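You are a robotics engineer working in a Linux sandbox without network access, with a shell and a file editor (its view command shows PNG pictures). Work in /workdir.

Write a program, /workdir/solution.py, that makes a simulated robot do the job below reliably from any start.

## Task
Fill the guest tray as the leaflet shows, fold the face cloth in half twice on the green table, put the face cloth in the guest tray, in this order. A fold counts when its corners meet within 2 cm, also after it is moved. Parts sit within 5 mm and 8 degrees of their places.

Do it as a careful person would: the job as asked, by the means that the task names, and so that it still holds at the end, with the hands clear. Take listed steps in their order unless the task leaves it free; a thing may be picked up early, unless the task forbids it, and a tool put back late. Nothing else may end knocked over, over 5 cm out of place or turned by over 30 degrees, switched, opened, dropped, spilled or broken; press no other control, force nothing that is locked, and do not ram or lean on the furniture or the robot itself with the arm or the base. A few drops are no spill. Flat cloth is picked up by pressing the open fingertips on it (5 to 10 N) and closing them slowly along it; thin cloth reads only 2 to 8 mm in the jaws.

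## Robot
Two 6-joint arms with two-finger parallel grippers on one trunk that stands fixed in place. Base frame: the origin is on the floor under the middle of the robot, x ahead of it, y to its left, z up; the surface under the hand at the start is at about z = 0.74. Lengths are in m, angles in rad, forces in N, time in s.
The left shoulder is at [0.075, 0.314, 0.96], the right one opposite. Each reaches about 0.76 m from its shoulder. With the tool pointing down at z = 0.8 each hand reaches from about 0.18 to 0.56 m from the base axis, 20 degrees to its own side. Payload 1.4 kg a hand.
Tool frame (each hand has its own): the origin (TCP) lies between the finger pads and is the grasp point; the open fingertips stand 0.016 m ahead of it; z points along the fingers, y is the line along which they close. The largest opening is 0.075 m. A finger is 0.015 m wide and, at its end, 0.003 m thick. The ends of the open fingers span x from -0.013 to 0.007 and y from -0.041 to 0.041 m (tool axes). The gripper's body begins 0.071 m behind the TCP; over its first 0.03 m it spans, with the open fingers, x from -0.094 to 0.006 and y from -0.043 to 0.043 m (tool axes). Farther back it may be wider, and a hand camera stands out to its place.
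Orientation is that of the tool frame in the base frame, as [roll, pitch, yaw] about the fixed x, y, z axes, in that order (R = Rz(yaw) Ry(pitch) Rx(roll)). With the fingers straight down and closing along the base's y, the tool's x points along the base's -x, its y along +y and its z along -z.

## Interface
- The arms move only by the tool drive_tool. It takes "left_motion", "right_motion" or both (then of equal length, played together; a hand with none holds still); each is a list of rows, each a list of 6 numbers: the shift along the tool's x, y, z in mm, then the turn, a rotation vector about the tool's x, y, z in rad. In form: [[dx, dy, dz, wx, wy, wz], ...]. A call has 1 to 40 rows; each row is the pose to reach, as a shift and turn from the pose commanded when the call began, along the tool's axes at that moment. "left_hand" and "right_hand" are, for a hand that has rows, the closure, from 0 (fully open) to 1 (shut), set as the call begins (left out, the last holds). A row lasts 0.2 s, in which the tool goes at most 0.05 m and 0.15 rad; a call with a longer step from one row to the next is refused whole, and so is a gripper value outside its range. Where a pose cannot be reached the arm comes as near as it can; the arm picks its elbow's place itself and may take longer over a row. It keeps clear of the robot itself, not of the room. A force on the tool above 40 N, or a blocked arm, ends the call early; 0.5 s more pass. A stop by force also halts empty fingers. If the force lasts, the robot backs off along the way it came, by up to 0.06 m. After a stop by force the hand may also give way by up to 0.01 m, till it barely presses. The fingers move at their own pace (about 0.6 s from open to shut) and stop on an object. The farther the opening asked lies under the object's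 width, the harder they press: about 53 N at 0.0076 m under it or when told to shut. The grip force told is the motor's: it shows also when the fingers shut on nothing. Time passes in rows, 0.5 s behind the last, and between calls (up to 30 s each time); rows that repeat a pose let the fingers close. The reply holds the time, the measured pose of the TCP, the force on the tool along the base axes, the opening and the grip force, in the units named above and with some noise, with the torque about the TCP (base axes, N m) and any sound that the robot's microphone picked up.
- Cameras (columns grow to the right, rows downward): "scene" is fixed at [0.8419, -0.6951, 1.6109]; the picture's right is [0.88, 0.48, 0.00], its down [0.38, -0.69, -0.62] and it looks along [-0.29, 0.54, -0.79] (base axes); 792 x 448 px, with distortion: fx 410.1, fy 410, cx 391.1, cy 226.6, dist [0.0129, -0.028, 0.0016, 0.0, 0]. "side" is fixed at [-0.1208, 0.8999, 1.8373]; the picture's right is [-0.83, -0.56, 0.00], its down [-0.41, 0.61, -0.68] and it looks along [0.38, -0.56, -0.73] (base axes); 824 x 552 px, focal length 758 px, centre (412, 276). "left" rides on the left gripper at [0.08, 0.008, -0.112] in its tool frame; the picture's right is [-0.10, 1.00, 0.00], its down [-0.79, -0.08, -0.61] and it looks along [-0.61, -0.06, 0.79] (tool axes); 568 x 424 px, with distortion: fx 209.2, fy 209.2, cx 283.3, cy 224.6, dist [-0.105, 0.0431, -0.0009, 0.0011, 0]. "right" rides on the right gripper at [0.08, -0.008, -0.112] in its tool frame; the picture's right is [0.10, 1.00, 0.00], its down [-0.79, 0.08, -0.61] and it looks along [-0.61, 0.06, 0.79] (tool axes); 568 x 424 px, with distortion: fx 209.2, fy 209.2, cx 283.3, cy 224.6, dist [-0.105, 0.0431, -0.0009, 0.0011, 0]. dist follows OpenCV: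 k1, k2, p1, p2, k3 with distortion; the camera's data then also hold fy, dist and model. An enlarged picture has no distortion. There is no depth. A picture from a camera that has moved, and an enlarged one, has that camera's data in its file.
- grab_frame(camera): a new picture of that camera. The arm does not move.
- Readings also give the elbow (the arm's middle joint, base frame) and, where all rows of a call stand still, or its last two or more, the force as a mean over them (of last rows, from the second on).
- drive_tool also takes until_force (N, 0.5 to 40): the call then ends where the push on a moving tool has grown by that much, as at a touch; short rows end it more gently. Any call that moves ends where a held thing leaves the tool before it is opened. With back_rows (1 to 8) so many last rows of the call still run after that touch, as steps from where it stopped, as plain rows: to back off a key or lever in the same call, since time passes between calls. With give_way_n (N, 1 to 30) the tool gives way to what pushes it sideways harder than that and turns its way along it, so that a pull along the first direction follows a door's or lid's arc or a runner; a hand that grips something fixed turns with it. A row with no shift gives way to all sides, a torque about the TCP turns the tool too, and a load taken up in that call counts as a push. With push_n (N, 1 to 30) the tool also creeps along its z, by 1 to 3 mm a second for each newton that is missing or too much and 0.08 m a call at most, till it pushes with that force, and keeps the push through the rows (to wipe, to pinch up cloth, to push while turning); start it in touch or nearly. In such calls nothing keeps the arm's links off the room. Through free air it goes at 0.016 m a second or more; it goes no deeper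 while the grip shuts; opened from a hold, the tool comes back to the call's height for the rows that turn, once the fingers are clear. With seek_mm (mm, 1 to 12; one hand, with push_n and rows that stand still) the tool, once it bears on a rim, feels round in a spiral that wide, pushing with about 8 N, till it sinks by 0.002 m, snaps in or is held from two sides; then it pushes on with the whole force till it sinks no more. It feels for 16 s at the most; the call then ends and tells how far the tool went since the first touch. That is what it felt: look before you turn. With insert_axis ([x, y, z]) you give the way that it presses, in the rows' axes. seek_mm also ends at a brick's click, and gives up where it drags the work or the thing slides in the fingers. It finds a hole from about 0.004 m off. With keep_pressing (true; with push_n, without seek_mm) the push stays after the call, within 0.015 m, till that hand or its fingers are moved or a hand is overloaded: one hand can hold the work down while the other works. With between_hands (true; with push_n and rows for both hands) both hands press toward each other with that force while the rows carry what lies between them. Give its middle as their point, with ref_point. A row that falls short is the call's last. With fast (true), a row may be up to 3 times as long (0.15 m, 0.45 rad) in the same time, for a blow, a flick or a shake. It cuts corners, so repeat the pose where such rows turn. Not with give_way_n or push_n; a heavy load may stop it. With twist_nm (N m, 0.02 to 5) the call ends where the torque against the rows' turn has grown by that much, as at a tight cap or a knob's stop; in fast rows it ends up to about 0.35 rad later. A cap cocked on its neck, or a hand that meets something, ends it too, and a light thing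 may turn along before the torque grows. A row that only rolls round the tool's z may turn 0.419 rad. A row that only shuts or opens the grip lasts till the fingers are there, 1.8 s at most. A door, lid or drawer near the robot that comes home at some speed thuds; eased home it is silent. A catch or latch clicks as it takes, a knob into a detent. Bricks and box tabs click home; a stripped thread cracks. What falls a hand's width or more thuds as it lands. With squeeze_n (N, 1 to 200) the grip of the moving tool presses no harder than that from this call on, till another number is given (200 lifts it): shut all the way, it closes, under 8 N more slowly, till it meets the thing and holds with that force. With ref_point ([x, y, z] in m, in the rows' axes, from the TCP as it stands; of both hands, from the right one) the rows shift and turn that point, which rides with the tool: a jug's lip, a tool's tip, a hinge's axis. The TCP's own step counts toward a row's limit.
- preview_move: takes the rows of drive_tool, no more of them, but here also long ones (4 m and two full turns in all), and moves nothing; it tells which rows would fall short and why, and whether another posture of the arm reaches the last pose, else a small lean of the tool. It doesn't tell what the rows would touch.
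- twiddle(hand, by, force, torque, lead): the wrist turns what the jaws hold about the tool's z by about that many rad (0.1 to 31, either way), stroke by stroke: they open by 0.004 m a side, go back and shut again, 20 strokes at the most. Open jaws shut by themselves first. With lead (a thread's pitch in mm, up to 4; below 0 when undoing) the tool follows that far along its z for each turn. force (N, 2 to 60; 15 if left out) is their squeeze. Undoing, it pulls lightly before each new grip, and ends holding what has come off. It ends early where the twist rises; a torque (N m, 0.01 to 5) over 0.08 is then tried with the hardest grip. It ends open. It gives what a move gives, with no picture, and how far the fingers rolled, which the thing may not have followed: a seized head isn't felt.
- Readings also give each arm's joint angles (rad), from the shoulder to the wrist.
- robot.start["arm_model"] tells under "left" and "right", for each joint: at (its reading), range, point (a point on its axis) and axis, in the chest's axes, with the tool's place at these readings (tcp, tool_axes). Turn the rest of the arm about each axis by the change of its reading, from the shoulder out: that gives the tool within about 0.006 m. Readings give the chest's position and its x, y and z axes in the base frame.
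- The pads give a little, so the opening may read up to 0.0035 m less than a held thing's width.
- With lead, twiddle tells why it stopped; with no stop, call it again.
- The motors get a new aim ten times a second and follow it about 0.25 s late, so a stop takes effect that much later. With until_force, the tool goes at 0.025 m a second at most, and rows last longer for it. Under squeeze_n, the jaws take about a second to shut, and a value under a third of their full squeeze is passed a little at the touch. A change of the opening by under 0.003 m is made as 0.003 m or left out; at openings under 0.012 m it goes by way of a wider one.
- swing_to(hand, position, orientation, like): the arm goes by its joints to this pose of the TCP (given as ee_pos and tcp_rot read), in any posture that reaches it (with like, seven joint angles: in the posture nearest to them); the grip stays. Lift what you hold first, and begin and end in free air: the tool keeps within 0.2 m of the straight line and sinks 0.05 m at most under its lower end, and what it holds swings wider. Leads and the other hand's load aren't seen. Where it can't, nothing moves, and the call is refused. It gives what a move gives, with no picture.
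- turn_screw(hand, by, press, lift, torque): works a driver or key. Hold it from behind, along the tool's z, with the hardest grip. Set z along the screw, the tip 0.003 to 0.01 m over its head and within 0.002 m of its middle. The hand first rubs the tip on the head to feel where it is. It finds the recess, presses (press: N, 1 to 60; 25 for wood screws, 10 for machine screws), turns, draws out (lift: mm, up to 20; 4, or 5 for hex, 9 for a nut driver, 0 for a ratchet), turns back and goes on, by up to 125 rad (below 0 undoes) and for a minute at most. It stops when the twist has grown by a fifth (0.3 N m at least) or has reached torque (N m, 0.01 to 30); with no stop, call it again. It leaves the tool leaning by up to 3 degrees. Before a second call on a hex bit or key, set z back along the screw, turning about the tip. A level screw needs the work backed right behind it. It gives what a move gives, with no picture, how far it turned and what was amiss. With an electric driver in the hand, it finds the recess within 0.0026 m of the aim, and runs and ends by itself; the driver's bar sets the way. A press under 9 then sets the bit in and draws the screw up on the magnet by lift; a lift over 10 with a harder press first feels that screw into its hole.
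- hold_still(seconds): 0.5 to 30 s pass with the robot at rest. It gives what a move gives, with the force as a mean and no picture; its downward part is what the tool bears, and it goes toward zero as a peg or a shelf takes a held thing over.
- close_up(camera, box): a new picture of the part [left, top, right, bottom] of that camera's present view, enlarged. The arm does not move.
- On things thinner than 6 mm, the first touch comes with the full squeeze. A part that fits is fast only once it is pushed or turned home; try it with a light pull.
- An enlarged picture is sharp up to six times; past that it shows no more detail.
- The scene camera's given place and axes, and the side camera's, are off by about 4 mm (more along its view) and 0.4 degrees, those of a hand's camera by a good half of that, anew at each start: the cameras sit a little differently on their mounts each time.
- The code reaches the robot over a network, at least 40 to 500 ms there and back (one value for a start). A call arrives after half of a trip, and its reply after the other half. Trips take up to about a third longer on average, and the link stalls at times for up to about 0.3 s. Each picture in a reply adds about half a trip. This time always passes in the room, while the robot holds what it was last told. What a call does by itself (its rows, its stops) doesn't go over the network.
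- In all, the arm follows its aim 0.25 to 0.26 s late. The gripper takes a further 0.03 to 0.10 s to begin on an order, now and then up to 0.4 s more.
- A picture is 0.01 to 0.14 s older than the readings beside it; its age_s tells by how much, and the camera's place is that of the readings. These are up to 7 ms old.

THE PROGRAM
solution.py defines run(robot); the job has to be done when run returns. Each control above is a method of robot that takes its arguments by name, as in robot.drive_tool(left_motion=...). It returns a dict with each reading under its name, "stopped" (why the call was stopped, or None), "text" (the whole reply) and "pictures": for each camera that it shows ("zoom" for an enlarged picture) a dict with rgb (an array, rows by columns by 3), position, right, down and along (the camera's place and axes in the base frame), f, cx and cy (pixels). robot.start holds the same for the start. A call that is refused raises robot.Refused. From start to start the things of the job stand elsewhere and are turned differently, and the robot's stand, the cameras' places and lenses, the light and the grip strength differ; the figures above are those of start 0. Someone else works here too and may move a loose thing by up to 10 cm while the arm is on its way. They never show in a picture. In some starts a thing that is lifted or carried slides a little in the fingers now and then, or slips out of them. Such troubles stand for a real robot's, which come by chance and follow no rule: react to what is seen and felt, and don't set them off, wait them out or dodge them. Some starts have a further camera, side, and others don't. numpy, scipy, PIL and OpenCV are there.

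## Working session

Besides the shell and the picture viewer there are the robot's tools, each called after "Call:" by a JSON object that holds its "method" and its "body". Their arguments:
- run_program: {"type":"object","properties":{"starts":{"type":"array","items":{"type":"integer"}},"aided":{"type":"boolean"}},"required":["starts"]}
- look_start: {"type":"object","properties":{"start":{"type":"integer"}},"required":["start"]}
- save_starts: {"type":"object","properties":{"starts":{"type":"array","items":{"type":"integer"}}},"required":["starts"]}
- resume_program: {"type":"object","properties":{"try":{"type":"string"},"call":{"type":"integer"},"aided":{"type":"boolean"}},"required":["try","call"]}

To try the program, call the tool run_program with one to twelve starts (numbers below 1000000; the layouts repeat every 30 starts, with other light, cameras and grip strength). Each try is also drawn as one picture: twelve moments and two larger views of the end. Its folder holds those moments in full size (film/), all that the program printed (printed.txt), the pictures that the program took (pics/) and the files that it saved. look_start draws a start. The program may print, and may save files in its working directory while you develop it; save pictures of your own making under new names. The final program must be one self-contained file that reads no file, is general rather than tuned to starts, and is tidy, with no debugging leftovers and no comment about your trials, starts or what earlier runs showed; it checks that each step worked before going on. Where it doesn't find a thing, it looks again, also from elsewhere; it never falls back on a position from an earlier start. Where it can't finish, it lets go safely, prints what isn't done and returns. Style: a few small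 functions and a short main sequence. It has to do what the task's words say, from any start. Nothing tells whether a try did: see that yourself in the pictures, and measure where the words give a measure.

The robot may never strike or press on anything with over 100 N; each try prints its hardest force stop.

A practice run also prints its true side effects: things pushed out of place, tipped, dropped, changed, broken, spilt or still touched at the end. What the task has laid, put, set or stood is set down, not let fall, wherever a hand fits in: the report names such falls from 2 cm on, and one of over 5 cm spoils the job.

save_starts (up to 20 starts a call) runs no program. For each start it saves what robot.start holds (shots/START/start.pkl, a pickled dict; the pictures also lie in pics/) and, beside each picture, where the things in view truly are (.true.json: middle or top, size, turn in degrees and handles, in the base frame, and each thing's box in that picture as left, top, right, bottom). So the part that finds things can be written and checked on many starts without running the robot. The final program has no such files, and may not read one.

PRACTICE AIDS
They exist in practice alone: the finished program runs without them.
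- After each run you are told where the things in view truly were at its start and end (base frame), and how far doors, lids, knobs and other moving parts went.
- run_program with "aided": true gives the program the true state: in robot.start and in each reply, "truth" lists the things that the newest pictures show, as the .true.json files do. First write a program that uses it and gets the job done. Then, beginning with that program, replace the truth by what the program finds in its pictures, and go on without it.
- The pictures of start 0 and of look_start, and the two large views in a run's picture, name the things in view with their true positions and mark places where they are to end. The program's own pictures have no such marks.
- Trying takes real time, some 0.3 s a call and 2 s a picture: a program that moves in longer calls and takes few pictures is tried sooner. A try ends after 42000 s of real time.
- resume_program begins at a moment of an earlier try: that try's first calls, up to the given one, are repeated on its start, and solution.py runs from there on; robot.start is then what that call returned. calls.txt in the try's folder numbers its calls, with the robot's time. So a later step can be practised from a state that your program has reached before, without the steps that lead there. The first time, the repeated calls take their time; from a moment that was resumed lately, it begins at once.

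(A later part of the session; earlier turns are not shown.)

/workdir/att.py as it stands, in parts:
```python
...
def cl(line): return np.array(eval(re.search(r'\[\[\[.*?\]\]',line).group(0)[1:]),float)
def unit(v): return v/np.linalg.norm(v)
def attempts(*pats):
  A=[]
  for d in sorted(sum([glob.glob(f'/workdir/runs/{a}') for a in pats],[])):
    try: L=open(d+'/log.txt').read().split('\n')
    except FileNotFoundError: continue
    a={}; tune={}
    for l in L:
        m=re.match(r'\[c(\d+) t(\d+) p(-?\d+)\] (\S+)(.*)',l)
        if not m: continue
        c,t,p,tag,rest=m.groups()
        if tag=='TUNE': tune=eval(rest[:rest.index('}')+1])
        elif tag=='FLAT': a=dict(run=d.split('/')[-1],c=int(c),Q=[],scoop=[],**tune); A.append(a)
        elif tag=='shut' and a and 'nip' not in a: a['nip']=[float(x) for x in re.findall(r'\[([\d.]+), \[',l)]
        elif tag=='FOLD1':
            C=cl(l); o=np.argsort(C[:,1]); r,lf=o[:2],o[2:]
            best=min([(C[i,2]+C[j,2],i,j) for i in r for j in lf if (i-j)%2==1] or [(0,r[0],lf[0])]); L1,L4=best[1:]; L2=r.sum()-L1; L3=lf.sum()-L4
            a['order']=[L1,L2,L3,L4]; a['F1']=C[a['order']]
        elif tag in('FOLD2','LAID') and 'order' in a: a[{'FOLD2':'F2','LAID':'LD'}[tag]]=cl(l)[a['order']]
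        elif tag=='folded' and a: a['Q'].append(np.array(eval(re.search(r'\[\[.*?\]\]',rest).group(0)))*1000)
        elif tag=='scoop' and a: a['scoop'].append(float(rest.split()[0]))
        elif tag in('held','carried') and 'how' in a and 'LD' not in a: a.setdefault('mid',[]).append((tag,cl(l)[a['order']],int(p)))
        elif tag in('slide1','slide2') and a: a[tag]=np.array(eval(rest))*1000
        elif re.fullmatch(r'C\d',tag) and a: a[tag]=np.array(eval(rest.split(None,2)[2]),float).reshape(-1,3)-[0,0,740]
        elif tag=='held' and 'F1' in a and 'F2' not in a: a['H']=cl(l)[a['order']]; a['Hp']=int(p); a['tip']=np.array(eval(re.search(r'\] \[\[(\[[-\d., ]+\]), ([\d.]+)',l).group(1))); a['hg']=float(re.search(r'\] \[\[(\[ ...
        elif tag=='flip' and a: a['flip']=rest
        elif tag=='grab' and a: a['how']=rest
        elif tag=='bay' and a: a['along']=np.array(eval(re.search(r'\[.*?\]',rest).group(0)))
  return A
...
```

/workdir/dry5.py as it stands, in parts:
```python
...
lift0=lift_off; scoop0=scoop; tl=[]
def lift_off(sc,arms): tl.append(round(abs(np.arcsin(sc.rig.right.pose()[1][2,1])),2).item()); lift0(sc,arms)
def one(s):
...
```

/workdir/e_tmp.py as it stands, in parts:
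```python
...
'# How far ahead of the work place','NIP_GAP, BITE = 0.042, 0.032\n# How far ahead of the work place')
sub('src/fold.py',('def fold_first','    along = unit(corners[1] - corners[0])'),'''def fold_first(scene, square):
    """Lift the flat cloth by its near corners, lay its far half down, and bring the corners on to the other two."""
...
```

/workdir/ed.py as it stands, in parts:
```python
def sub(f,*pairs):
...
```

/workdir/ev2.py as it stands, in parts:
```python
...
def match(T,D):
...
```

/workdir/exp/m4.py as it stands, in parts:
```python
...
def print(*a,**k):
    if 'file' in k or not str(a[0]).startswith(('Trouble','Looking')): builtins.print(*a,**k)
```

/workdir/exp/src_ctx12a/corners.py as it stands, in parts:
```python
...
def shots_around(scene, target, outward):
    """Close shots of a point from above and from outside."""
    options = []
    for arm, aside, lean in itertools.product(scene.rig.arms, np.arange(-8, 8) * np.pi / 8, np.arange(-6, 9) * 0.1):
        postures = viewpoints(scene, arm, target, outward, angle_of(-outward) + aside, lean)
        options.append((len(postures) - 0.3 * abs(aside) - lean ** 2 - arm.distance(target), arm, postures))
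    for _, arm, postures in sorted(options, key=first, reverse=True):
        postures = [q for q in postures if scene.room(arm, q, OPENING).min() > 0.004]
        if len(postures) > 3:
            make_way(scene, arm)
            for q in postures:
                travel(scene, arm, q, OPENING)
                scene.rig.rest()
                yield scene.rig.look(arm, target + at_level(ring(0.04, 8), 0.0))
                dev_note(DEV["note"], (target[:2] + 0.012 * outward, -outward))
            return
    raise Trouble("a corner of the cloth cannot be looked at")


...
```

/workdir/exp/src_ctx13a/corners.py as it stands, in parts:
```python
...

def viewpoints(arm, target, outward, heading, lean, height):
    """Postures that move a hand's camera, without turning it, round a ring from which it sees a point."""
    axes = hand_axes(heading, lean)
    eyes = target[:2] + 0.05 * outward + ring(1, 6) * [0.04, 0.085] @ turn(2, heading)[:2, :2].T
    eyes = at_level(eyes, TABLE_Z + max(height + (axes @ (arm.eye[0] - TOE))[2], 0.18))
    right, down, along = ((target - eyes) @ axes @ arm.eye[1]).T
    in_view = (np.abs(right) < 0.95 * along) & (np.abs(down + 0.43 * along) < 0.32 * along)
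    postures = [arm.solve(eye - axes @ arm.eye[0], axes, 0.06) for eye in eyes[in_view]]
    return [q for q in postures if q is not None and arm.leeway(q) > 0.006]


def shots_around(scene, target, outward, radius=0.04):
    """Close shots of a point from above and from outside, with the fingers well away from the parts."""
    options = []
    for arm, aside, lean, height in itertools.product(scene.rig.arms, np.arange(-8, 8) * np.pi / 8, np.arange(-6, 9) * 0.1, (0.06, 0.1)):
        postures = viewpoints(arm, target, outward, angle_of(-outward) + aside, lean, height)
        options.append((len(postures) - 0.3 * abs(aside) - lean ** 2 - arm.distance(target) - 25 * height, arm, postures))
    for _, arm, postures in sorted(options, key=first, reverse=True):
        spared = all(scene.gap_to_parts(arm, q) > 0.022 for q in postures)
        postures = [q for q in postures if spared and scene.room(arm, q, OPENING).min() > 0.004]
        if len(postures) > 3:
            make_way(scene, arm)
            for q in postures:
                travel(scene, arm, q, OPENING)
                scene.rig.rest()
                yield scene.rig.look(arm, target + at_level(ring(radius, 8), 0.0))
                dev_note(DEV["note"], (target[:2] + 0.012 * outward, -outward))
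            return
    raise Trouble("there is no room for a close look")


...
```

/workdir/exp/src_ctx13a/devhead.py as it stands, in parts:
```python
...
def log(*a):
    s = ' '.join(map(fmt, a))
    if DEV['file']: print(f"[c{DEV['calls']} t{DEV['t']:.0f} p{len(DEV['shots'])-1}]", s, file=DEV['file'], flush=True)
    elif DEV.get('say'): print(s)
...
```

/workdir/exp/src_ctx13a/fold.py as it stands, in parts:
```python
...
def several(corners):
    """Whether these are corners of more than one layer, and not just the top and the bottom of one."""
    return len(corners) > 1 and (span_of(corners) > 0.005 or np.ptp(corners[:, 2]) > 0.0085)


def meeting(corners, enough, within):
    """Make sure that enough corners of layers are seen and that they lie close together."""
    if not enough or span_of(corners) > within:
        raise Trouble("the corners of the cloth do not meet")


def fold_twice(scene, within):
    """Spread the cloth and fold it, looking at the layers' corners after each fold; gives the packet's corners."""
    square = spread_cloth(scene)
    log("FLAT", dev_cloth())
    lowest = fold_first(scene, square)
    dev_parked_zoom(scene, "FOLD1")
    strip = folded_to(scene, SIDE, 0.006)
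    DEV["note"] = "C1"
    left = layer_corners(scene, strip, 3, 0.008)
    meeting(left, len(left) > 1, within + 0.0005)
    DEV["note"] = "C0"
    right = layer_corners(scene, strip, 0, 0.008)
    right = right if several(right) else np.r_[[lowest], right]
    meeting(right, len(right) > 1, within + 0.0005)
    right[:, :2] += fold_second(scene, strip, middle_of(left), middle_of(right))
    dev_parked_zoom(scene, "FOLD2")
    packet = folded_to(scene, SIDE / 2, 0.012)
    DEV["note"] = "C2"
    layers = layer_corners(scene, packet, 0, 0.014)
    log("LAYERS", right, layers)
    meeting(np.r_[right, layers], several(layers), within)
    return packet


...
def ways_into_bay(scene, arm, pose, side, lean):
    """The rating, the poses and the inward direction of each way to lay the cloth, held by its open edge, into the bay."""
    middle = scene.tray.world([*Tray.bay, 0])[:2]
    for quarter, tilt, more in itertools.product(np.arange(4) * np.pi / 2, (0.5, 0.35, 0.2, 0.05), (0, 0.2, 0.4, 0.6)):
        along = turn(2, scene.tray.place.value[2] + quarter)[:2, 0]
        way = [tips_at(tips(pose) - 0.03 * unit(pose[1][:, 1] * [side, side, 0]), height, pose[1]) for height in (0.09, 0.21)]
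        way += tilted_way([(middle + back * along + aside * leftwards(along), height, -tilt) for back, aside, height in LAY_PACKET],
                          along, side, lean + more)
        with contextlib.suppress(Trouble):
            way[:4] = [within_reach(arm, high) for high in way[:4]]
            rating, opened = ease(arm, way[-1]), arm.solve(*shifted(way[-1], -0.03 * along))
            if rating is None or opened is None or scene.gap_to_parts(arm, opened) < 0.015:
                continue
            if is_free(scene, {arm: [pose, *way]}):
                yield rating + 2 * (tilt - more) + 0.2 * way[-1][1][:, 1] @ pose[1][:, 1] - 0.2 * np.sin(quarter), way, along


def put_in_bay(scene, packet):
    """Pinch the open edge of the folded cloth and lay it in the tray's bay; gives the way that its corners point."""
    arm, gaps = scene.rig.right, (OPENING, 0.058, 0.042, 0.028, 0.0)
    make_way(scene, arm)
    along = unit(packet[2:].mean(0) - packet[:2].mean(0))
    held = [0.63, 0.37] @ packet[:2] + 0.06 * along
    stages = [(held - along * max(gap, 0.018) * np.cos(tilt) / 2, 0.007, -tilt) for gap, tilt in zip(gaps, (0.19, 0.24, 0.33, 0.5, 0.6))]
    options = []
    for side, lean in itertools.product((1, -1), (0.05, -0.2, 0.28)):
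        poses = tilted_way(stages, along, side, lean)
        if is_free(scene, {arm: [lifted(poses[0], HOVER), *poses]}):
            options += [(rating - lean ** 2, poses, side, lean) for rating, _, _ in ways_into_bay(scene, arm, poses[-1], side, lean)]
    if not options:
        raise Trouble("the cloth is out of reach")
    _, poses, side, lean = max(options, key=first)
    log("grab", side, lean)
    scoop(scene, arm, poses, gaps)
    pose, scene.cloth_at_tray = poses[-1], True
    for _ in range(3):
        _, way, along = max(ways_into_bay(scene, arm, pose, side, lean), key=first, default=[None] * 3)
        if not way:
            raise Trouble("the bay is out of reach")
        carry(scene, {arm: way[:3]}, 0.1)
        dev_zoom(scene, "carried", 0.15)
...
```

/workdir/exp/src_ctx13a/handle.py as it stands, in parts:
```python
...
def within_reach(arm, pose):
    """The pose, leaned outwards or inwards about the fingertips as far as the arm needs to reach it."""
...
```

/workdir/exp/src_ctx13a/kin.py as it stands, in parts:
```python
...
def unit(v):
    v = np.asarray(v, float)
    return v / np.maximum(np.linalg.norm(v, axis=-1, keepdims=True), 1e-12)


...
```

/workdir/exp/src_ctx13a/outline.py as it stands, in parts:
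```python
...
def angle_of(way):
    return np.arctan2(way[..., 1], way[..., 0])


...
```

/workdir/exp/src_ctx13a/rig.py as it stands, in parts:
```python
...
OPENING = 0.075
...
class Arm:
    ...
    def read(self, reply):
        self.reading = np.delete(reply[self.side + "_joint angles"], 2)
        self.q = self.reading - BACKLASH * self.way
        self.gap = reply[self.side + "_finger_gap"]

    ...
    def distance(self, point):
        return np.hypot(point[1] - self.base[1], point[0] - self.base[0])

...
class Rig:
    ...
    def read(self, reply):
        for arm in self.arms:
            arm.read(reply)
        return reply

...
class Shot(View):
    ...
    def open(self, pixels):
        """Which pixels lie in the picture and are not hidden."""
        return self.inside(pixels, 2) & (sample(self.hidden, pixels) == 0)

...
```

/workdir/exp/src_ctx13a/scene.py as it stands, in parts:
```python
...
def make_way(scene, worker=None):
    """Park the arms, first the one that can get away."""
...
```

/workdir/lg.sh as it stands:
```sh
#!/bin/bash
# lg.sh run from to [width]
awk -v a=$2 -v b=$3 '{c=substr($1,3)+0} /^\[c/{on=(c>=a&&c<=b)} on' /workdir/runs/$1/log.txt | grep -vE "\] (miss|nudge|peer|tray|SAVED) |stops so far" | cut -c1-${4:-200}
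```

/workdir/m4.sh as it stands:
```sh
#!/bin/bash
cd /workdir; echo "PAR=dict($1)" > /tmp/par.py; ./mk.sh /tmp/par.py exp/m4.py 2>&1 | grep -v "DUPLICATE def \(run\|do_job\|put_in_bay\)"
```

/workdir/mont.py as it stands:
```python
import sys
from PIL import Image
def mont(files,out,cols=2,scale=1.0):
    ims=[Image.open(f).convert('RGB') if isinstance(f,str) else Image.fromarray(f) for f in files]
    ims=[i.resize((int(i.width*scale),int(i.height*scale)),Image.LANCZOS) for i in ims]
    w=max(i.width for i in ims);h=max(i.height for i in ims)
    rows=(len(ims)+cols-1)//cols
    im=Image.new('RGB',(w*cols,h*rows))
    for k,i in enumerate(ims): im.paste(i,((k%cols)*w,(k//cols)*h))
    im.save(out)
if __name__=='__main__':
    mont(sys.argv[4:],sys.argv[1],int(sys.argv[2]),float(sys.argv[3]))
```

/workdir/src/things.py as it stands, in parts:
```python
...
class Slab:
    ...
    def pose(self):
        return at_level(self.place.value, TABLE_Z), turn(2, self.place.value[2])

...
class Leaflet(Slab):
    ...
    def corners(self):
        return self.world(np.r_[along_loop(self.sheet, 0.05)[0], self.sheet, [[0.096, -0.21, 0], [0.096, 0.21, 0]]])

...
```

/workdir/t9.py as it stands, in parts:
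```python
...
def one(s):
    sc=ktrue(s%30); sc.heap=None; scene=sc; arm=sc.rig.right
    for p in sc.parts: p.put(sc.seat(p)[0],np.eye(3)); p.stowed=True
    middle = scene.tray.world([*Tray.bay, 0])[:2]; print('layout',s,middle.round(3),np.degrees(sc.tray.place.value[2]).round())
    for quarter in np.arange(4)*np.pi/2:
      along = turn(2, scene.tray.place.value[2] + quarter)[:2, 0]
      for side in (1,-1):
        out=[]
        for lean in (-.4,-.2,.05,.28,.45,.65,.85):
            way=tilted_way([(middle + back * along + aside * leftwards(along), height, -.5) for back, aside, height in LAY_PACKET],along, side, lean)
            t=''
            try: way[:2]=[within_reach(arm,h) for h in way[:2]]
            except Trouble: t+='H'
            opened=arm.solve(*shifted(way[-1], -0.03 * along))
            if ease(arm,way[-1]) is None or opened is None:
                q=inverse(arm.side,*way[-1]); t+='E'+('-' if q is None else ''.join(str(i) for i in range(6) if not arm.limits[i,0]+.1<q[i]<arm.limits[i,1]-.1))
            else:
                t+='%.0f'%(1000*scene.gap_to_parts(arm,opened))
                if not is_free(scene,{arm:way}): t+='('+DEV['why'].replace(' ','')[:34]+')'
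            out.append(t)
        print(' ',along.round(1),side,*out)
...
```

```bash
cd /workdir && cat src/outline.py | sed -n 1,130p; ./lg.sh 072_start85 1205 1235 220 | head -30
```

```text
# ------------------------------------------------------- the cloth's outline

SIDE, CELL = 0.3, 0.002
CLOTH_LOOKOUTS = {"left": (0.25, 0.26, 0.98, 0, -0.1, 0), "right": (0.9, 0.32, 1.0, 0, 0.05, 0)}


def is_purple(c):
    blueness = c[..., 1] + 0.5 * np.minimum(c[..., 0], 0.3) - 0.1 * np.clip(c[..., 2], -1.5, 0.5)
    return ramp(blueness, 0.3, 0.54) * band(c[..., 0], 0.03, 0.1, 0.5, 0.65)


def cloth_outline(scene, shots, height):
    """The outline, anticlockwise, of what looks like cloth at this height in every shot that sees it."""
    spans = [np.arange(-size / 2 - 0.04, size / 2 + 0.04, CELL) for size in scene.table.size]
    cells = scene.table.world(at_level(np.stack(np.meshgrid(*spans), -1), height))
    votes = np.full(cells.shape[:2], 2.0, np.float32)
    for shot in shots:
        if shot.position[0] > scene.leaflet.place.value[0]:
            shot.hide(scene.leaflet.corners(), 0.008)
        pixels = shot.project(cells)
        votes = np.where(shot.open(pixels), np.minimum(votes, sample(shot.painted(is_purple), pixels)), votes)
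    mask = cv2.GaussianBlur(votes % 2, (0, 0), 1.0) > 0.5
    loops = cv2.findContours(mask.astype(np.uint8), cv2.RETR_EXTERNAL, cv2.CHAIN_APPROX_NONE)[0]
    if max(map(cv2.contourArea, loops), default=0) < 0.06 * (SIDE / CELL) ** 2:
        raise Trouble("the cloth is not found")
    loop = max(loops, key=cv2.contourArea)[::-1, 0]
    return along_loop(cells[loop[:, 1], loop[:, 0], :2], CELL)[0]


def see_cloth(scene, height=0.003):
    """The cloth's outline from the scene camera and from both hands."""
    rig = scene.rig
    make_way(scene)
    shots = [scene.overview()]
    rig.swing({arm: lookout(arm, *CLOTH_LOOKOUTS[arm.side]) for arm in rig.arms}, gaps={arm: 0.0 for arm in rig.arms})
    rig.rest()
    shots += [rig.look(arm) for arm in rig.arms]
    rig.swing({arm: arm.parked for arm in rig.arms})
    scene.find_tray_again(shots)
    scene.heap, scene.outline = None, cloth_outline(scene, shots, height)
    dev_outline(scene.outline, "seen")
    return scene.outline


def confirm_outline(scene, arm):
    """Make sure that a hand's camera finds cloth all along the inside of the last outline."""
    shot = scene.rig.look(arm)
    inside = scene.outline + 0.012 * leftwards(unit(np.roll(scene.outline, -5, 0) - np.roll(scene.outline, 5, 0)))
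    pixels = shot.project(at_level(inside, TABLE_Z + 0.004))
    if np.mean(is_table(shot.colours(pixels)) * shot.open(pixels)) > 0.15:
        raise Trouble("the cloth is not where it was")


def share_open(outline):
    return cv2.contourArea(outline.astype(np.float32)) / SIDE ** 2


def leftwards(way):
    return np.asarray(way)[..., 1::-1] * [-1, 1]


def angle_of(way):
    return np.arctan2(way[..., 1], way[..., 0])


def nearest(outline, point):
    return outline[np.linalg.norm(outline - point, axis=1).argmin()]


def quadrangle(outline):
    """Where the four straight sides of an outline meet, anticlockwise from the near right."""
    corners = cv2.boxPoints(cv2.minAreaRect(outline.astype(np.float32))).astype(float)
    normals = unit(leftwards(np.roll(corners, -1, 0) - corners))
    offsets = np.sum(normals * corners, 1)
    for width in (0.012, 0.006, 0.004):
        misses = outline @ normals.T - offsets
        for i in range(4):
            weights = (np.abs(misses).argmin(1) == i) / (1 + (misses[:, i] / width) ** 2) ** 2 + 1e-9
            normal = np.linalg.eigh(np.cov(outline.T, aweights=weights))[1][:, 0]
            if abs(normal @ normals[i]) > 0.9:
                normals[i] = normal * np.sign(normal @ normals[i])
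            offsets[i] = np.average(outline @ normals[i], weights=weights)
    corners = np.array([np.linalg.solve(normals[[i - 1, i]], offsets[[i - 1, i]]) for i in range(4)])
    return np.roll(corners, -corners.sum(1).argmin(), 0)


def side_lengths(corners):
    return np.linalg.norm(np.roll(corners, -1, 0) - corners, axis=1)


def shortfalls(outline, corners):
    """How far the outline stays from each corner."""
    return np.array([np.linalg.norm(nearest(outline, corner) - corner) for corner in corners])


def straight_edges(outline):
    """The ends of the outline's long straight stretches, and how much each end looks like a corner of the cloth."""
    def bend(reach):
        ahead, behind = (np.roll(outline, int(k * reach / CELL), 0) - outline for k in (-1, 1))
        return wrap(angle_of(ahead) - angle_of(-behind))
    wide, sharp = bend(0.05), bend(0.016)
    cornered = band(wide, 1.0, 1.4, 1.8, 2.3) * ramp(sharp, 0.7, 1.2)
    ends = np.flatnonzero((sharp + wide == ndimage.maximum_filter1d(sharp + wide, 25, mode="wrap")) & (sharp + wide > 0.7))
    ends = np.r_[ends, np.flatnonzero((wide == ndimage.minimum_filter1d(wide, 25, mode="wrap")) & (wide < -0.5))]
    for i, j in itertools.permutations(ends, 2):
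        stretch = np.roll(outline, -i, 0)[:(j - i) % len(outline) + 1]
        length = np.linalg.norm(stretch[-1] - stretch[0])
        bulge = np.abs((stretch - stretch[0]) @ leftwards(unit(stretch[-1] - stretch[0]))).max()
        if 0.22 < length < 0.37 and bulge < 0.008 + 0.04 * length:
            yield outline[[i, j]], cornered[[i, j]]


def sight_corner(scene, arm, guess, along, inward, height, least=0.5):
    """Where a hand's camera sees a corner of the cloth whose edges run the given ways."""
    shot = scene.rig.look(arm, at_level(guess + ring(0.08, 8), TABLE_Z))
    steps = np.stack(np.meshgrid(*[np.arange(-80, 81) / 1000] * 2), -1)
    grid = guess + steps @ [along, inward]
    pixels = shot.project(at_level(grid, TABLE_Z + height))
    votes = (2 * sample(shot.painted(is_purple), pixels) - 1) * shot.open(pixels)
    depths = [(steps[50:-50, 50:-50] @ turn(2, angle)[:2, :2]).min(-1) for angle in (-0.13, 0, 0.13)]
    patterns = [np.sign(depth) * (np.abs(depth) < 0.0075) for depth in depths]
    scores = np.max([cv2.filter2D(votes, -1, p / np.abs(p).sum(), borderType=cv2.BORDER_CONSTANT) for p in patterns], 0)
    corner = grid.reshape(-1, 2)[scores.argmax()]
    log("corner", guess, corner, scores.max(), dev_cloth())
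    dev_note("corner")
    if scores.max() < least:
        raise Trouble("a corner of the cloth is not seen")
    return corner
[c1205 t2713 p261] seen [[[582, -28, 5], [294, -22, 8], [292, 262, 5], [584, 269, 5]], 0.99]
[c1205 t2713 p261] open 0.931 [0.2958, 0.2946, 0.2871, 0.2823] [0.0046, 0.0064, 0.0064, 0.0018]
[c1205 t2713 p261] FLAT [[[582, -28, 5], [294, -22, 8], [292, 262, 5], [584, 269, 5]], 0.99]
[c1205 t2713 p261] laying [[0.2939, 0.2674], [0.284, -0.0147]] [-0.04, 0.32] span 0.2328 0 [[left, 0.2538, [0.0123, -0.0132]], [right, 0.2356, [0.0132, 0.0123]]]
[c1208 t2724 p262] corner [0.2939, 0.2674] [0.2859, 0.2657] 0.9278 [[[582, -28, 5], [294, -22, 8], [292, 262, 5], [584, 269, 5]], 0.99]
[c1209 t2724 p263] corner [0.284, -0.0147] [0.2858, -0.0208] 0.9309 [[[582, -28, 5], [294, -22, 8], [292, 262, 5], [584, 269, 5]], 0.99]
[c1213 t2731 p263] pressed [[[296.8005, 257.0369, 0.946], [-5.0861, 0.3788, 1.8423], [0.1, 1.6, 11.7]], [[294.4175, -10.4662, 0.9053], [-0.9356, -0.4173, 1.0086], [0.1, 1.7, 10.8]]]
[c1214 t2733 p263] shut [[2.5, [-2.9301, 2.0038, 2.1249]], [3.8, [-1.4477, -1.4857, 1.4637]]]
[c1218 t2744 p264] corner [0.291, 0.3023] [0.327, 0.3033] 0.9786 [[[326, 5, 3], [341, 31, 62], [342, 267, 58], [334, 301, 6]], 0.51]
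[c1219 t2744 p265] corner [0.291, 0.0023] [0.319, 0.0063] 0.9958 [[[326, 5, 3], [341, 31, 62], [342, 267, 58], [334, 301, 6]], 0.51]
[c1219 t2744 p265] lower left [0.327, 0.3033]
[c1219 t2744 p265] goal left [0.2883, 0.2662] [0.3061, 0.2459] [0.3267, 0.2933] [0.3443, 0.2727, 0.74]
[c1219 t2744 p265] lower right [0.319, 0.0063]
[c1219 t2744 p265] goal right [0.2853, -0.019] [0.3061, 0.0003] [0.3187, -0.0037] [0.3399, 0.0153, 0.74]
[c1224 t2752 p265] set down [[-0.5872, -0.879, -11.0717], [0.6599, 2.7702, -12.478]]
[c1229 t2765 p266] FOLD1 [[[333, 5, 3], [329, 0, 15], [314, 281, 5], [345, 297, 6]], 0.5] []
[c1235 t2774 p269] seen [[[333, 5, 3], [329, 0, 15], [314, 281, 5], [345, 297, 6]], 0.5]
[c1235 t2774 p269] folded [[0.3115, 0.0064], [0.4533, 0.0039], [0.463, 0.2933], [0.3144, 0.2978]] [0.1418, 0.2896, 0.1486, 0.2915] [0.0118, 0.0021, 0.0025, 0.014]
```

```bash
cd /workdir && cat > f16.py <<'E'
from att import *
R=[]
S=lambda x:str(np.round(x).astype(int).tolist()).replace(' ','')
def ev(s): return eval(s,dict(left='l',right='r'))
for d in sorted(sum([glob.glob(f'/workdir/runs/{a}') for a in sys.argv[1].split()],[])):
    a=None
    for l in open(d+'/log.txt'):
        m=re.match(r'\[c(\d+) t(\d+) p(-?\d+)\] (\S+)(.*)',l)
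        if not m: continue
        tag,rest=m[4],m[5]
        if tag=='FLAT': a=dict(id=d[-11:]+' c'+m[1],flat=cl(l),goal={},relay=0,open=op)
        elif tag=='open': op=rest
        elif not a: continue
        elif tag=='TROUBLE': a=None
        elif tag=='RELAY': a['relay']+=1
        elif tag=='laying': a['dir']=[np.degrees(np.arctan2(abs(x[2][1]),x[2][0])) for x in ev(rest[rest.index('[[left') if '[[left' in rest else rest.index('[[right'):])]; a['lean']=float(rest.split('span')[1].split()[1])
        elif tag=='shut': a['gap']=[x[0] for x in ev(rest)]
        elif tag=='corner': a['hang']=np.array(ev(rest[rest.index('[[['):])[0],float)
        elif tag=='goal': a['goal'][rest.split()[0]]=[np.array(eval(x))[:2]*1000 for x in re.findall(r'\[.*?\]',rest)]
        elif tag=='FOLD1':
            C=cl(l); H=a['hang']; o=np.argsort(H[:,1])
            for k,(side,idx) in enumerate((('left',o[2:]),('right',o[:2]))):
                lo,up=sorted(idx,key=lambda i:H[i,2]); g=a['goal'][side]; sg=np.array([1,1 if k else -1])
                R.append(dict(id=a['id'],side=side,gap=a['gap'][k],dir=a['dir'][k],bite=(g[1]-g[0])*sg,over=(C[up,:2]-H[lo,:2]-[0,-10])*sg,low=(C[lo,:2]-H[lo,:2])*sg,hz=H[up,2],hx=H[up,0]-H[lo,0],relay=a['relay'],lean=a['lean'],x=H[lo,0],fz=a['flat'][up,2],lz=H[lo,2],uz=C[up,2],short=max(eval(re.findall(r'\[.*?\]',a['open'])[1]))*1000))
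            a=None
for side in('left','right'):
    B=[r for r in R if r['side']==side]
    X={k:np.array([r[k] for r in B],float) for k in B[0] if k not in('id','side')}
    print(side,len(B),'over',S(np.percentile(X['over'],[5,16,50,84,95],axis=0).T),'low',S(np.percentile(X['low'],[5,16,50,84,95],axis=0).T))
    from scipy.stats import spearmanr
    for k,v in X.items():
        for c in v.reshape(len(B),-1).T: print(' ',k,S(np.percentile(c,[10,50,90])),'%.2f %.2f %.2f'%(spearmanr(c,X['over'][:,0])[0],spearmanr(c,X['over'][:,1])[0],spearmanr(c,X['low'][:,0])[0]),end=';')
    print()
E
python3 f16.py '068_* 069_* 070_* 072_*' 2>&1 | grep -v Warn
```

```text
left 135 over [[-20,-14,-2,7,10],[-2,1,5,9,12]] low [[-1,0,4,8,11],[-2,-1,2,5,6]]
  gap [2,4,9] -0.04 -0.00 0.17;  dir [42,45,49] 0.08 0.03 -0.03;  bite [15,17,19] 0.02 0.00 0.07;  bite [18,20,22] -0.00 0.10 -0.09;  over [-17,-2,8] 1.00 0.31 -0.01;  over [-1,5,10] 0.31 1.00 0.29;  low [0,4,9] -0.01 0.29 1.00;  low [-2,2,5] 0.12 0.59 0.50;  hz [56,63,72] -0.08 0.01 -0.16;  hx [8,31,56] 0.40 -0.12 -0.50;  relay [0,0,1] 0.05 0.10 0.07;  lean [0,0,0] 0.10 0.08 -0.02;  x [283,308,347] -0.31 -0.07 0.25;  fz [3,5,13] -0.11 0.15 -0.12;  lz [3,4,10] -0.03 -0.29 -0.10;  uz [3,15,22] 0.45 0.18 -0.35;  short [6,7,10] 0.02 -0.05 0.08;
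right 135 over [[-8,-3,2,9,13],[2,4,8,11,13]] low [[-5,-3,0,5,8],[-3,-1,0,2,4]]
  gap [2,3,9] -0.14 0.07 -0.08;  dir [41,45,48] -0.10 0.04 0.07;  bite [18,20,22] 0.04 0.15 0.02;  bite [19,20,23] 0.04 0.17 -0.09;  over [-5,2,10] 1.00 0.18 0.21;  over [3,8,12] 0.18 1.00 0.25;  low [-4,0,6] 0.21 0.25 1.00;  low [-2,0,3] 0.05 0.39 0.23;  hz [54,58,70] -0.19 -0.08 -0.08;  hx [4,33,56] 0.46 -0.12 -0.13;  relay [0,0,1] 0.03 0.02 0.11;  lean [0,0,0] 0.21 -0.03 0.01;  x [277,311,351] -0.37 0.12 -0.11;  fz [3,3,12] -0.20 -0.04 -0.04;  lz [3,5,12] 0.02 -0.01 -0.17;  uz [8,15,20] 0.17 0.02 -0.05;  short [6,7,10] -0.14 0.03 0.01;
```

```bash
cd /workdir && cat dev.py | sed -n 1,200p | cut -c1-220 | grep -A12 "^def kscene\|^def ktrue\|^class K" | head -60; ./lg.sh 072_start66 477 484; ls runs/072_start66
```

```text
class Kin:
    class Refused(Exception): pass
    def __init__(s,S): s.p={d['side']:d['sent'] for d in S['arms']}; s.g={k:.04 for k in s.p}; s.start=s.rep()
    def rep(s):
        o=dict(t=0,text='t:',stopped=None)
        for k,p in s.p.items(): o.update({k+'_joint angles':np.insert(inverse(k,*p),2,0),k+'_finger_gap':max(s.g[k],.004),k+'_wrist_force':[0,0,0]})
        DEV['last']=o; return o
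    def drive_tool(s,**k):
        for a in s.p:
            if a+'_motion' in k: r=np.array(k[a+'_motion'][-1]); p,R=s.p[a]; s.p[a]=(p+R@r[:3]/1000,R@spin(r[3:]))
            if a+'_hand' in k: s.g[a]=.075*(1-k[a+'_hand'])
        return s.rep()
    def __getattr__(s,n): return lambda **k:s.rep()
def kscene(f):
    D=pickle.load(open('/workdir/runs/'+f,'rb')); sc=dev_load(Kin(D),D)
    def read(reply):
        for a in sc.rig.arms: a.read(reply); a.q=a.goal.copy()
        return reply
    sc.rig.read=read; return sc

def reshot(sc,run,p,side=None,gap=.04):
    """Rebuild picture p of a run as a Shot, with the calibration of scene sc."""
    F=sorted([f for f in glob.glob(f'/workdir/runs/{run}/pics/*.png') if not os.path.basename(f).startswith('000_')],key=lambda f:int(os.path.basename(f).split('_')[0]))
    pic=json.load(open(F[p][:-3]+'json')); pic['rgb']=cv2.imread(F[p])[:,:,::-1].copy(); v=View(pic); rig=sc.rig; best=(9,None)
    if v.position[2]>1.45: return Shot(pic,rig,None)
    for a in rig.arms:
--
def ktrue(s):
    sc=true_scene(s); rig=sc.rig
    for a in rig.arms: a.sent=forward(a.side,a.goal); a.adrift=False
    rig.robot=Kin(dict(arms=[dict(side=a.side,sent=a.sent) for a in rig.arms]))
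    def read(reply):
        for a in rig.arms: a.read(reply); a.q=a.goal.copy()
        return reply
    rig.read=read; return sc
[c477 t1074 p117] LAID [[[570, -214, 14], [562, -230, 11], [549, -214, 27], [564, -215, 20]], 0.27] []
[c483 t1087 p120] seen [[[570, -214, 14], [562, -230, 11], [549, -214, 27], [564, -215, 20]], 0.27]
[c483 t1087 p120] folded [[0.4135, -0.2158], [0.5665, -0.2313], [0.5827, -0.0794], [0.4327, -0.07]] [0.1538, 0.1528, 0.1504, 0.147] [0.0026, 0.0091, 0.0064, 0.0035]
[c483 t1087 p120] INSIDE [-0.0827, -0.0821] [0.0844, 0.086]
[c483 t1087 p120] TROUBLE there is no room for a close look 
calls.txt
film
film.png
log.txt
packet1757.pkl
packet454.pkl
packet866.pkl
pics
printed.txt
shots.pkl
solution.py
```

```bash
cd /workdir && sed -i 's/arm=sc.rig.right$/arm=getattr(sc.rig,sys.argv[2])/' t9.py && python3 t9.py '5,6,15,25' left | grep -v "HE- HE- HE- HE- HE- HE-"
```

```text
layout 5 [ 0.561 -0.231] 116.0
  [-0.4  0.9] 1 E- E- E- E- E- HE- HE-
  [-0.4  0.9] -1 E- E- E- E- E- E- E-
  [-0.9 -0.4] 1 HE- E- E- E- E- E- E-
  [0.9 0.4] -1 E- E- E- E- E- E- -12
layout 6 [ 0.501 -0.141] 168.0
  [-1.   0.2] 1 E- E- E- E- E- E- E-
  [-0.2 -1. ] 1 E- E- E- E- 127([reach,[[3]]]) 126 126
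  [-0.2 -1. ] -1 HE5 HE5 HE- HE- HE- HE- HE-
  [ 1.  -0.2] 1 H121([reach,[[0]]]) HE5 HE5 HE5 HE- HE- HE-
  [ 1.  -0.2] -1 E- E- 55([reach,[[3,4]]]) 81 100 117 120
  [0.2 1. ] -1 E- E- E- E- E- E- E-
layout 15 [ 0.543 -0.144] 151.0
  [-0.9  0.5] 1 E- E- E- E- E- E- E-
  [-0.9  0.5] -1 E- E- E- E- E- HE- HE-
  [-0.5 -0.9] 1 E- E- E- E- E- 126([reach,[[3,4]]]) 126
  [ 0.9 -0.5] 1 121([reach,[[3,4,5]]]) 119([reach,[[3,4]]]) 86([reach,[[3,4]]]) 53([reach,[[3,4,5]]]) E2 E- E-
  [ 0.9 -0.5] -1 E- E- 55([reach,[[3,4,5]]]) 81([reach,[[3,4]]]) 100([reach,[[3,4]]]) 117([reach,[[3,4]]]) 120([reach,[[3,4]]])
  [0.5 0.9] -1 E- E- E- E- E- E- E
layout 25 [ 0.509 -0.306] 139.0
  [-0.8  0.7] 1 E- E- E- E- E- E- E-
  [-0.8  0.7] -1 E- E- E- E- E- E- HE-
  [0.7 0.8] -1 E- E- E- E- E- E- E-
[[-2.5531  2.9894]
 [-1.5059  2.0295]
 [ 0.3602  3.0243]
 [-1.5059  1.5059]
 [ 0.0649  3.0767]
 [-2.0295  2.0295]]
```

```bash
cd /workdir && python3 - <<'E'
from ed import sub
sub('src/fold.py','''    arm, gaps = scene.rig.right, (OPENING, 0.058, 0.042, 0.028, 0.0)
    make_way(scene, arm)
    along = unit(packet[2:]''','''    make_way(scene)
    gaps = OPENING, 0.058, 0.042, 0.028, 0.0
    along = unit(packet[2:]''',
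'''    for side, lean in itertools.product((1, -1), (0.05, -0.2, 0.28)):''','''    for arm, side, lean in itertools.product(scene.rig.arms, (1, -1), (0.05, -0.2, 0.28)):''',
'''            options += [(rating - lean ** 2, poses, side, lean) for rating, _, _ in ways_into_bay(scene, arm, poses[-1], side, lean)]''',
'''            options += [(rating - lean ** 2 + 0.3 * (arm is scene.rig.right), arm, poses, side, lean)
                        for rating, _, _ in ways_into_bay(scene, arm, poses[-1], side, lean)]''',
'''    _, poses, side, lean = max(options, key=first)
    log("grab", side, lean)''','''    _, arm, poses, side, lean = max(options, key=first)
    log("grab", arm.side, side, lean)''',
'''way[:4] = [within_reach(arm, high) for high in way[:4]]''','''way[:-1] = [within_reach(arm, high) for high in way[:-1]]''',
'''    meeting(np.r_[right, layers], several(layers), within)
''','''    meeting(np.r_[right, layers], several(layers) and sticks_out(layers, unit(packet[0] - packet[3])), within)
''',
'''def meeting(corners''','''def sticks_out(corners, way):
    """Whether a layer lies farther this way than the top one, as that on the inside of a fold has to."""
    return np.max((corners - corners[-1])[:, :2] @ way) > 0.003


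def meeting(corners''')
sub('src/corners.py','''def viewpoints(arm, target, outward, heading, lean, height):''','''def viewpoints(arm, target, offset, heading, lean, height):''',
'''target[:2] + 0.05 * outward + ring''','''target[:2] + offset + ring''',
'''    for arm, aside, lean, height in itertools.product(scene.rig.arms, np.arange(-8, 8) * np.pi / 8, np.arange(-6, 9) * 0.1, (0.06, 0.1)):
        postures = viewpoints(arm, target, outward, angle_of(-outward) + aside, lean, height)
        options.append((len(postures) - 0.3 * abs(aside) - lean ** 2 - arm.distance(target) - 25 * height, arm, postures))
''','''    for arm, aside, lean in itertools.product(scene.rig.arms, np.arange(-8, 8) * np.pi / 8, np.arange(-6, 9) * 0.1):
        for offset, height, merit in ((0.05, 0.06, 2.5), (0.05, 0.1, 1.5), (0.01, 0.1, 0)):
            postures = viewpoints(arm, target, offset * outward, angle_of(-outward) + aside, lean, height)
            options.append((len(postures) + merit - 0.3 * abs(aside) - lean ** 2 - arm.distance(target), arm, postures))
''')
sub('dry5.py','''tl.append(round(abs(np.arcsin(sc.rig.right.pose()[1][2,1])),2).item())''','''tl.append((arms[0].side[0],round(abs(np.arcsin(arms[0].pose()[1][2,1])),2).item(),round(np.arcsin(-arms[0].pose()[1][2,0]).item(),2)))''')
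E
./m4.sh "limit=90,never=False,doubt=0"; python3 dry5.py 'list(range(30))+[35,36,45,55,65,66,75,85,125,126,135,145]' | cut -c1-100
```

```text
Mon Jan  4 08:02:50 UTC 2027
0 [-1.  1.] 64 29 [('r', 0.5, 0.24)] 6 ['r100'] [2]
1 [ 1. -1.] 42 62 [('r', 0.5, 0.04)] 6 ['r60'] [5]
2 [-1.  1.] 50 29 [('r', 0.5, 0.24)] 6 ['r100'] [2]
3 [ 1. -1.] 19 62 [('r', 0.5, -0.18)] 6 ['r60'] [3]
4 [ 1. -1.] 42 62 [('r', 0.5, 0.04)] 6 ['r60'] [4]
5 [-1.  1.] 47 27 [('r', 0.5, 0.42)] 6 ['r100'] [2]
6 [ 1. -1.] 69 49 [('l', 0.5, 0.24)] 6 ['r60'] [2]
7 [ 1. -1.] 42 62 [('r', 0.5, 0.04)] 6 ['r60'] [5]
8 [-1.  1.] 64 27 [('r', 0.5, 0.24)] 6 ['r100'] [2]
9 [-1.  1.] 68 20 [('r', 0.5, 0.04)] 6 ['r60'] [4]
10 [-1. -1.] 74 58 [('r', 0.5, 0.04)] 6 ['r60'] [5]
11 [ 1. -1.] 42 62 [('r', 0.5, 0.04)] 6 ['r60'] [7]
12 [ 1. -1.] 42 62 [('r', 0.5, 0.04)] 6 ['r60'] [3]
13 [ 1. -1.] 42 62 [('r', 0.5, 0.04)] 6 ['r60'] [5]
14 [ 1. -1.] 42 62 [('r', 0.5, 0.04)] 6 ['r60'] [4]
15 [ 1. -1.] 68 62 [('l', 0.5, 0.24)] 4 ['r60'] [2]
16 [-1.  1.] 65 22 [('r', 0.5, 0.04)] 6 ['r60'] [3]
17 [ 1. -1.] 42 62 [('r', 0.5, 0.04)] 6 ['r60'] [2]
18 [-1.  1.] 77 22 [('r', 0.5, 0.04)] 6 ['r60'] [3]
19 [ 1. -1.] 42 62 [('r', 0.5, 0.04)] 6 ['r60'] [5]
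20 [ 1. -1.] 69 63 [('l', 0.5, 0.24)] 6 ['r60'] [2]
21 [ 1. -1.] 42 62 [('r', 0.5, 0.04)] 6 ['r60'] [5]
22 [ 1. -1.] 42 62 [('r', 0.5, 0.04)] 6 ['r60'] [4]
23 [ 1. -1.] 42 62 [('r', 0.5, 0.04)] 6 ['r60'] [3]
24 [-1.  1.] 64 29 [('r', 0.5, 0.24)] 6 ['r100'] [2]
25 [-1.  1.] 50 25 [('r', 0.2, 0.27)] 6 ['r100'] [2]
26 [-1.  1.] 64 48 [('r', 0.5, 0.04)] 6 ['r60'] [4]
27 [-1.  1.] 58 21 [('r', 0.5, 0.04)] 6 ['r60'] [4]
28 [-1.  1.] 74 29 [('r', 0.5, 0.04)] 6 ['r100'] [3]
29 [ 1. -1.] 42 62 [('r', 0.5, 0.04)] 6 ['r60'] [5]
35 [-1.  1.] 47 29 [('r', 0.5, 0.42)] 6 ['r100'] [2]
36 [ 1. -1.] 69 39 [('l', 0.5, 0.24)] 6 ['r60'] [2]
45 [ 1. -1.] 68 62 [('l', 0.5, 0.24)] 4 ['r60'] [2]
55 [-1.  1.] 50 32 [('r', 0.2, 0.27)] 6 ['r100'] [2]
65 [-1.  1.] 64 29 [('r', 0.5, 0.24)] 6 ['r100'] [2]
66 [ 1. -1.] 69 67 [('l', 0.5, 0.24)] 5 ['r60'] [2]
75 [ 1. -1.] 68 62 [('l', 0.5, 0.24)] 4 ['r60'] [2]
85 [-1.  1.] 57 29 [('r', 0.35, 0.26)] 6 ['r100'] [2]
125 [-1.  1.] 47 29 [('r', 0.5, 0.42)] 6 ['r100'] [2]
126 [-1.  1.] 64 29 [('r', 0.5, 0.24)] 6 ['r100'] [3]
135 [ 1. -1.] 19 63 [('r', 0.5, -0.18)] 6 ['r60'] [2]
145 [ 1. -1.] 42 62 [('r', 0.5, 0.04)] 6 ['r60'] [3]
```

```bash
cd /workdir && sed -i 's/+ 0.3 \* (arm is scene.rig.right)/+ 0.6 * (arm is scene.rig.right)/' src/fold.py && ./m4.sh "limit=90,never=False,doubt=0"; python3 dry5.py '6,15,20,36,45,50' | cut -c1-100; cat > f17.py <<'E'
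from att import *
S=lambda x:str(np.round(x).astype(int).tolist()).replace(' ','')
for d in sorted(sum([glob.glob(f'/workdir/runs/{a}') for a in sys.argv[1].split()],[])):
    L=open(d+'/log.txt').read().split('\n'); F=[cl(l) for l in L if '] FLAT' in l]
    G=[x[0] for l in L if '] shut' in l for x in eval(l.split('shut')[1])]
    n=sum('] open' in l for l in L)
    if F: print(d[-11:],'flats',len(F),'rounds/flat %.1f'%(n/len(F)),'z',S(np.percentile([f[:,2] for f in F],[50,75,90])),'side',S(np.percentile([np.linalg.norm(np.roll(f,1,0)-f,axis=1) for f in F],[10,50])),'gap',np.percentile(G,[25,50,75]).round(1),'slips',sum('held thing left' in l and '>>' in l for l in L))
E
python3 f17.py '068_* 069_* 070_* 072_*'
```

```text
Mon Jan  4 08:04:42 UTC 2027
6 [ 1. -1.] 69 49 [('l', 0.5, 0.24)] 6 ['r60'] [2]
15 [ 1. -1.] 68 62 [('l', 0.5, 0.24)] 4 ['r60'] [2]
20 [ 1. -1.] 69 63 [('l', 0.5, 0.24)] 6 ['r60'] [2]
36 [ 1. -1.] 69 39 [('l', 0.5, 0.24)] 6 ['r60'] [2]
45 [ 1. -1.] 68 62 [('l', 0.5, 0.24)] 4 ['r60'] [2]
50 [ 1. -1.] 69 100 [('l', 0.5, 0.24)] 6 ['l60'] [2]
068_start35 flats 8 rounds/flat 6.4 z [4,8,11] side [277,292] gap [3.2 4.3 6.7] slips 1
068_start37 flats 11 rounds/flat 5.7 z [3,10,12] side [281,290] gap [ 5.2  8.6 10.9] slips 3
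068_start41 flats 9 rounds/flat 7.9 z [6,9,12] side [278,291] gap [ 3.8  5.2 10.7] slips 0
068_start44 flats 10 rounds/flat 7.1 z [3,5,8] side [284,291] gap [3.6 4.5 7. ] slips 2
068_start46 flats 10 rounds/flat 5.1 z [4,8,9] side [280,291] gap [3.1 4.4 5.8] slips 2
068_start50 flats 8 rounds/flat 8.8 z [3,5,8] side [279,292] gap [ 4.2  9.4 11.5] slips 1
068_start52 flats 6 rounds/flat 6.2 z [5,8,12] side [283,291] gap [ 4.6  8.9 11.1] slips 1
068_start58 flats 10 rounds/flat 7.2 z [3,7,13] side [280,290] gap [ 4.4  8.8 12.1] slips 1
069_start13 flats 6 rounds/flat 8.3 z [4,10,13] side [280,292] gap [ 4.   7.6 11. ] slips 1
/069_start3 flats 5 rounds/flat 6.4 z [4,9,11] side [281,289] gap [ 4.1  8.4 10.9] slips 2
069_start36 flats 1 rounds/flat 4.0 z [3,5,8] side [285,290] gap [4.2 5.3 5.8] slips 1
069_start41 flats 3 rounds/flat 6.0 z [3,8,12] side [282,292] gap [4.  5.9 9.5] slips 0
069_start44 flats 2 rounds/flat 5.0 z [4,8,9] side [280,291] gap [3.6 4.2 5.4] slips 1
069_start50 flats 3 rounds/flat 6.0 z [4,7,9] side [285,291] gap [ 5.4  9.7 12.6] slips 1
069_start52 flats 4 rounds/flat 6.8 z [3,7,12] side [280,290] gap [ 4.3  8.6 10.3] slips 3
/069_start9 flats 1 rounds/flat 4.0 z [4,6,8] side [285,290] gap [3.2 4.3 5.4] slips 3
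070_start60 flats 2 rounds/flat 5.5 z [3,8,9] side [289,291] gap [4.1 5.3 7.4] slips 0
070_start62 flats 1 rounds/flat 4.0 z [3,3,3] side [279,290] gap [ 5.6  9.4 10.7] slips 0
070_start63 flats 2 rounds/flat 4.0 z [3,4,6] side [283,291] gap [ 8.   9.4 12.1] slips 0
070_start65 flats 5 rounds/flat 6.6 z [3,8,10] side [278,291] gap [3.  4.2 6.2] slips 5
070_start66 flats 8 rounds/flat 7.5 z [4,8,11] side [285,292] gap [3.6 4.3 6.1] slips 2
070_start75 flats 7 rounds/flat 12.7 z [3,9,12] side [265,291] gap [4.1 5.6 9.6] slips 0
070_start85 flats 10 rounds/flat 6.2 z [4,8,13] side [280,289] gap [2.8 4.2 6.1] slips 4
070_start88 flats 1 rounds/flat 13.0 z [3,4,6] side [284,290] gap [7.  8.1 9.4] slips 2
072_start62 flats 2 rounds/flat 7.5 z [3,8,13] side [277,290] gap [ 7.2 10.6 12.8] slips 0
072_start66 flats 6 rounds/flat 8.8 z [3,6,10] side [279,292] gap [3.6 4.7 6.5] slips 1
072_start71 flats 1 rounds/flat 7.0 z [4,7,11] side [288,292] gap [4.7 7.5 9.2] slips 0
072_start74 flats 1 rounds/flat 4.0 z [7,10,11] side [285,294] gap [5.  5.3 6.8] slips 0
072_start77 flats 4 rounds/flat 14.0 z [4,7,8] side [277,291] gap [ 4.3  8.2 11.3] slips 3
072_start80 flats 1 rounds/flat 5.0 z [6,9,12] side [286,291] gap [ 3.4 10.8 12. ] slips 1
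072_start82 flats 2 rounds/flat 8.0 z [4,7,12] side [286,292] gap [ 4.   7.6 10.4] slips 2
072_start85 flats 7 rounds/flat 10.6 z [4,8,10] side [281,291] gap [3.3 5.5 7.6] slips 3
```

```bash
cd /workdir && cat > f18.py <<'E'
from att import *
import collections
T=collections.defaultdict(collections.Counter)
def state(l):
    sh=float(l.split('open')[1].split()[0]); sd,short=[np.array(eval(x)) for x in re.findall(r'\[.*?\]',l.split('open')[1])]
    sq=abs(sd-.3).max()<.025 and sh>.85
    return 'flat' if sq and short.max()<.011 else 'near<20' if sq and short.max()<.02 else 'near<50' if sq and short.max()<.05 else '>.8' if sh>.8 else '>.55' if sh>.55 else 'low'
for d in sorted(sum([glob.glob(f'/workdir/runs/{a}') for a in sys.argv[1].split()],[])):
    prev=None
    for l in open(d+'/log.txt'):
        if '] open' in l:
            s=state(l)
            if prev: T[prev,act][s]+=1
            prev=None if s=='flat' else s; act='smooth'
        elif '] laying' in l: act='edge-'+('out' if '[-0.02, 0.33]' in l else 'in')
        elif '] shut' in l and act=='smooth': act='tip'
        elif 'TROUBLE' in l and prev: act=act.rstrip('!')+'!'
for k in sorted(T): n=sum(T[k].values()); n>2 and print(k,n,' '.join(f'{s}:{T[k][s]}' for s in('flat','near<20','near<50','>.8','>.55','low')))
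E
python3 f18.py '068_* 069_* 070_* 072_*'; echo; python3 f18.py '070_*75'
```

```text
('>.55', 'edge-in') 45 flat:30 near<20:4 near<50:1 >.8:6 >.55:4 low:0
('>.55', 'edge-out') 56 flat:39 near<20:2 near<50:5 >.8:3 >.55:7 low:0
('>.55', 'tip') 23 flat:0 near<20:0 near<50:0 >.8:0 >.55:2 low:21
('>.8', 'edge-in') 20 flat:16 near<20:0 near<50:1 >.8:3 >.55:0 low:0
('>.8', 'edge-out') 24 flat:11 near<20:4 near<50:4 >.8:4 >.55:1 low:0
('low', 'edge-in') 148 flat:27 near<20:1 near<50:3 >.8:15 >.55:55 low:47
('low', 'edge-in!') 11 flat:0 near<20:0 near<50:0 >.8:0 >.55:0 low:11
('low', 'edge-out') 115 flat:12 near<20:3 near<50:4 >.8:14 >.55:32 low:50
('low', 'edge-out!') 3 flat:0 near<20:0 near<50:0 >.8:0 >.55:0 low:3
('low', 'tip') 439 flat:0 near<20:0 near<50:0 >.8:0 >.55:20 low:419
('low', 'tip!') 17 flat:0 near<20:0 near<50:0 >.8:0 >.55:0 low:17
('near<20', 'edge-in') 3 flat:1 near<20:0 near<50:0 >.8:0 >.55:2 low:0
('near<20', 'edge-out') 5 flat:1 near<20:0 near<50:2 >.8:1 >.55:1 low:0
('near<20', 'smooth') 32 flat:9 near<20:19 near<50:3 >.8:1 >.55:0 low:0
('near<20', 'smooth!') 4 flat:1 near<20:2 near<50:1 >.8:0 >.55:0 low:0
('near<50', 'edge-out') 4 flat:2 near<20:0 near<50:1 >.8:1 >.55:0 low:0
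('near<50', 'smooth') 35 flat:6 near<20:10 near<50:19 >.8:0 >.55:0 low:0
('near<50', 'smooth!') 3 flat:0 near<20:1 near<50:2 >.8:0 >.55:0 low:0
('near<50', 'tip') 3 flat:0 near<20:0 near<50:0 >.8:0 >.55:2 low:1

('>.55', 'edge-in') 5 flat:1 near<20:2 near<50:1 >.8:1 >.55:0 low:0
('>.55', 'edge-out') 5 flat:1 near<20:0 near<50:1 >.8:1 >.55:2 low:0
('>.8', 'edge-in') 3 flat:0 near<20:0 near<50:1 >.8:2 >.55:0 low:0
('>.8', 'edge-out') 3 flat:0 near<20:0 near<50:2 >.8:1 >.55:0 low:0
('low', 'edge-in') 5 flat:0 near<20:0 near<50:1 >.8:1 >.55:3 low:0
('low', 'edge-out') 7 flat:0 near<20:0 near<50:2 >.8:0 >.55:3 low:2
('low', 'tip') 22 flat:0 near<20:0 near<50:0 >.8:0 >.55:2 low:20
('near<20', 'smooth') 9 flat:1 near<20:5 near<50:2 >.8:1 >.55:0 low:0
('near<50', 'smooth') 11 flat:3 near<20:5 near<50:3 >.8:0 >.55:0 low:0
```

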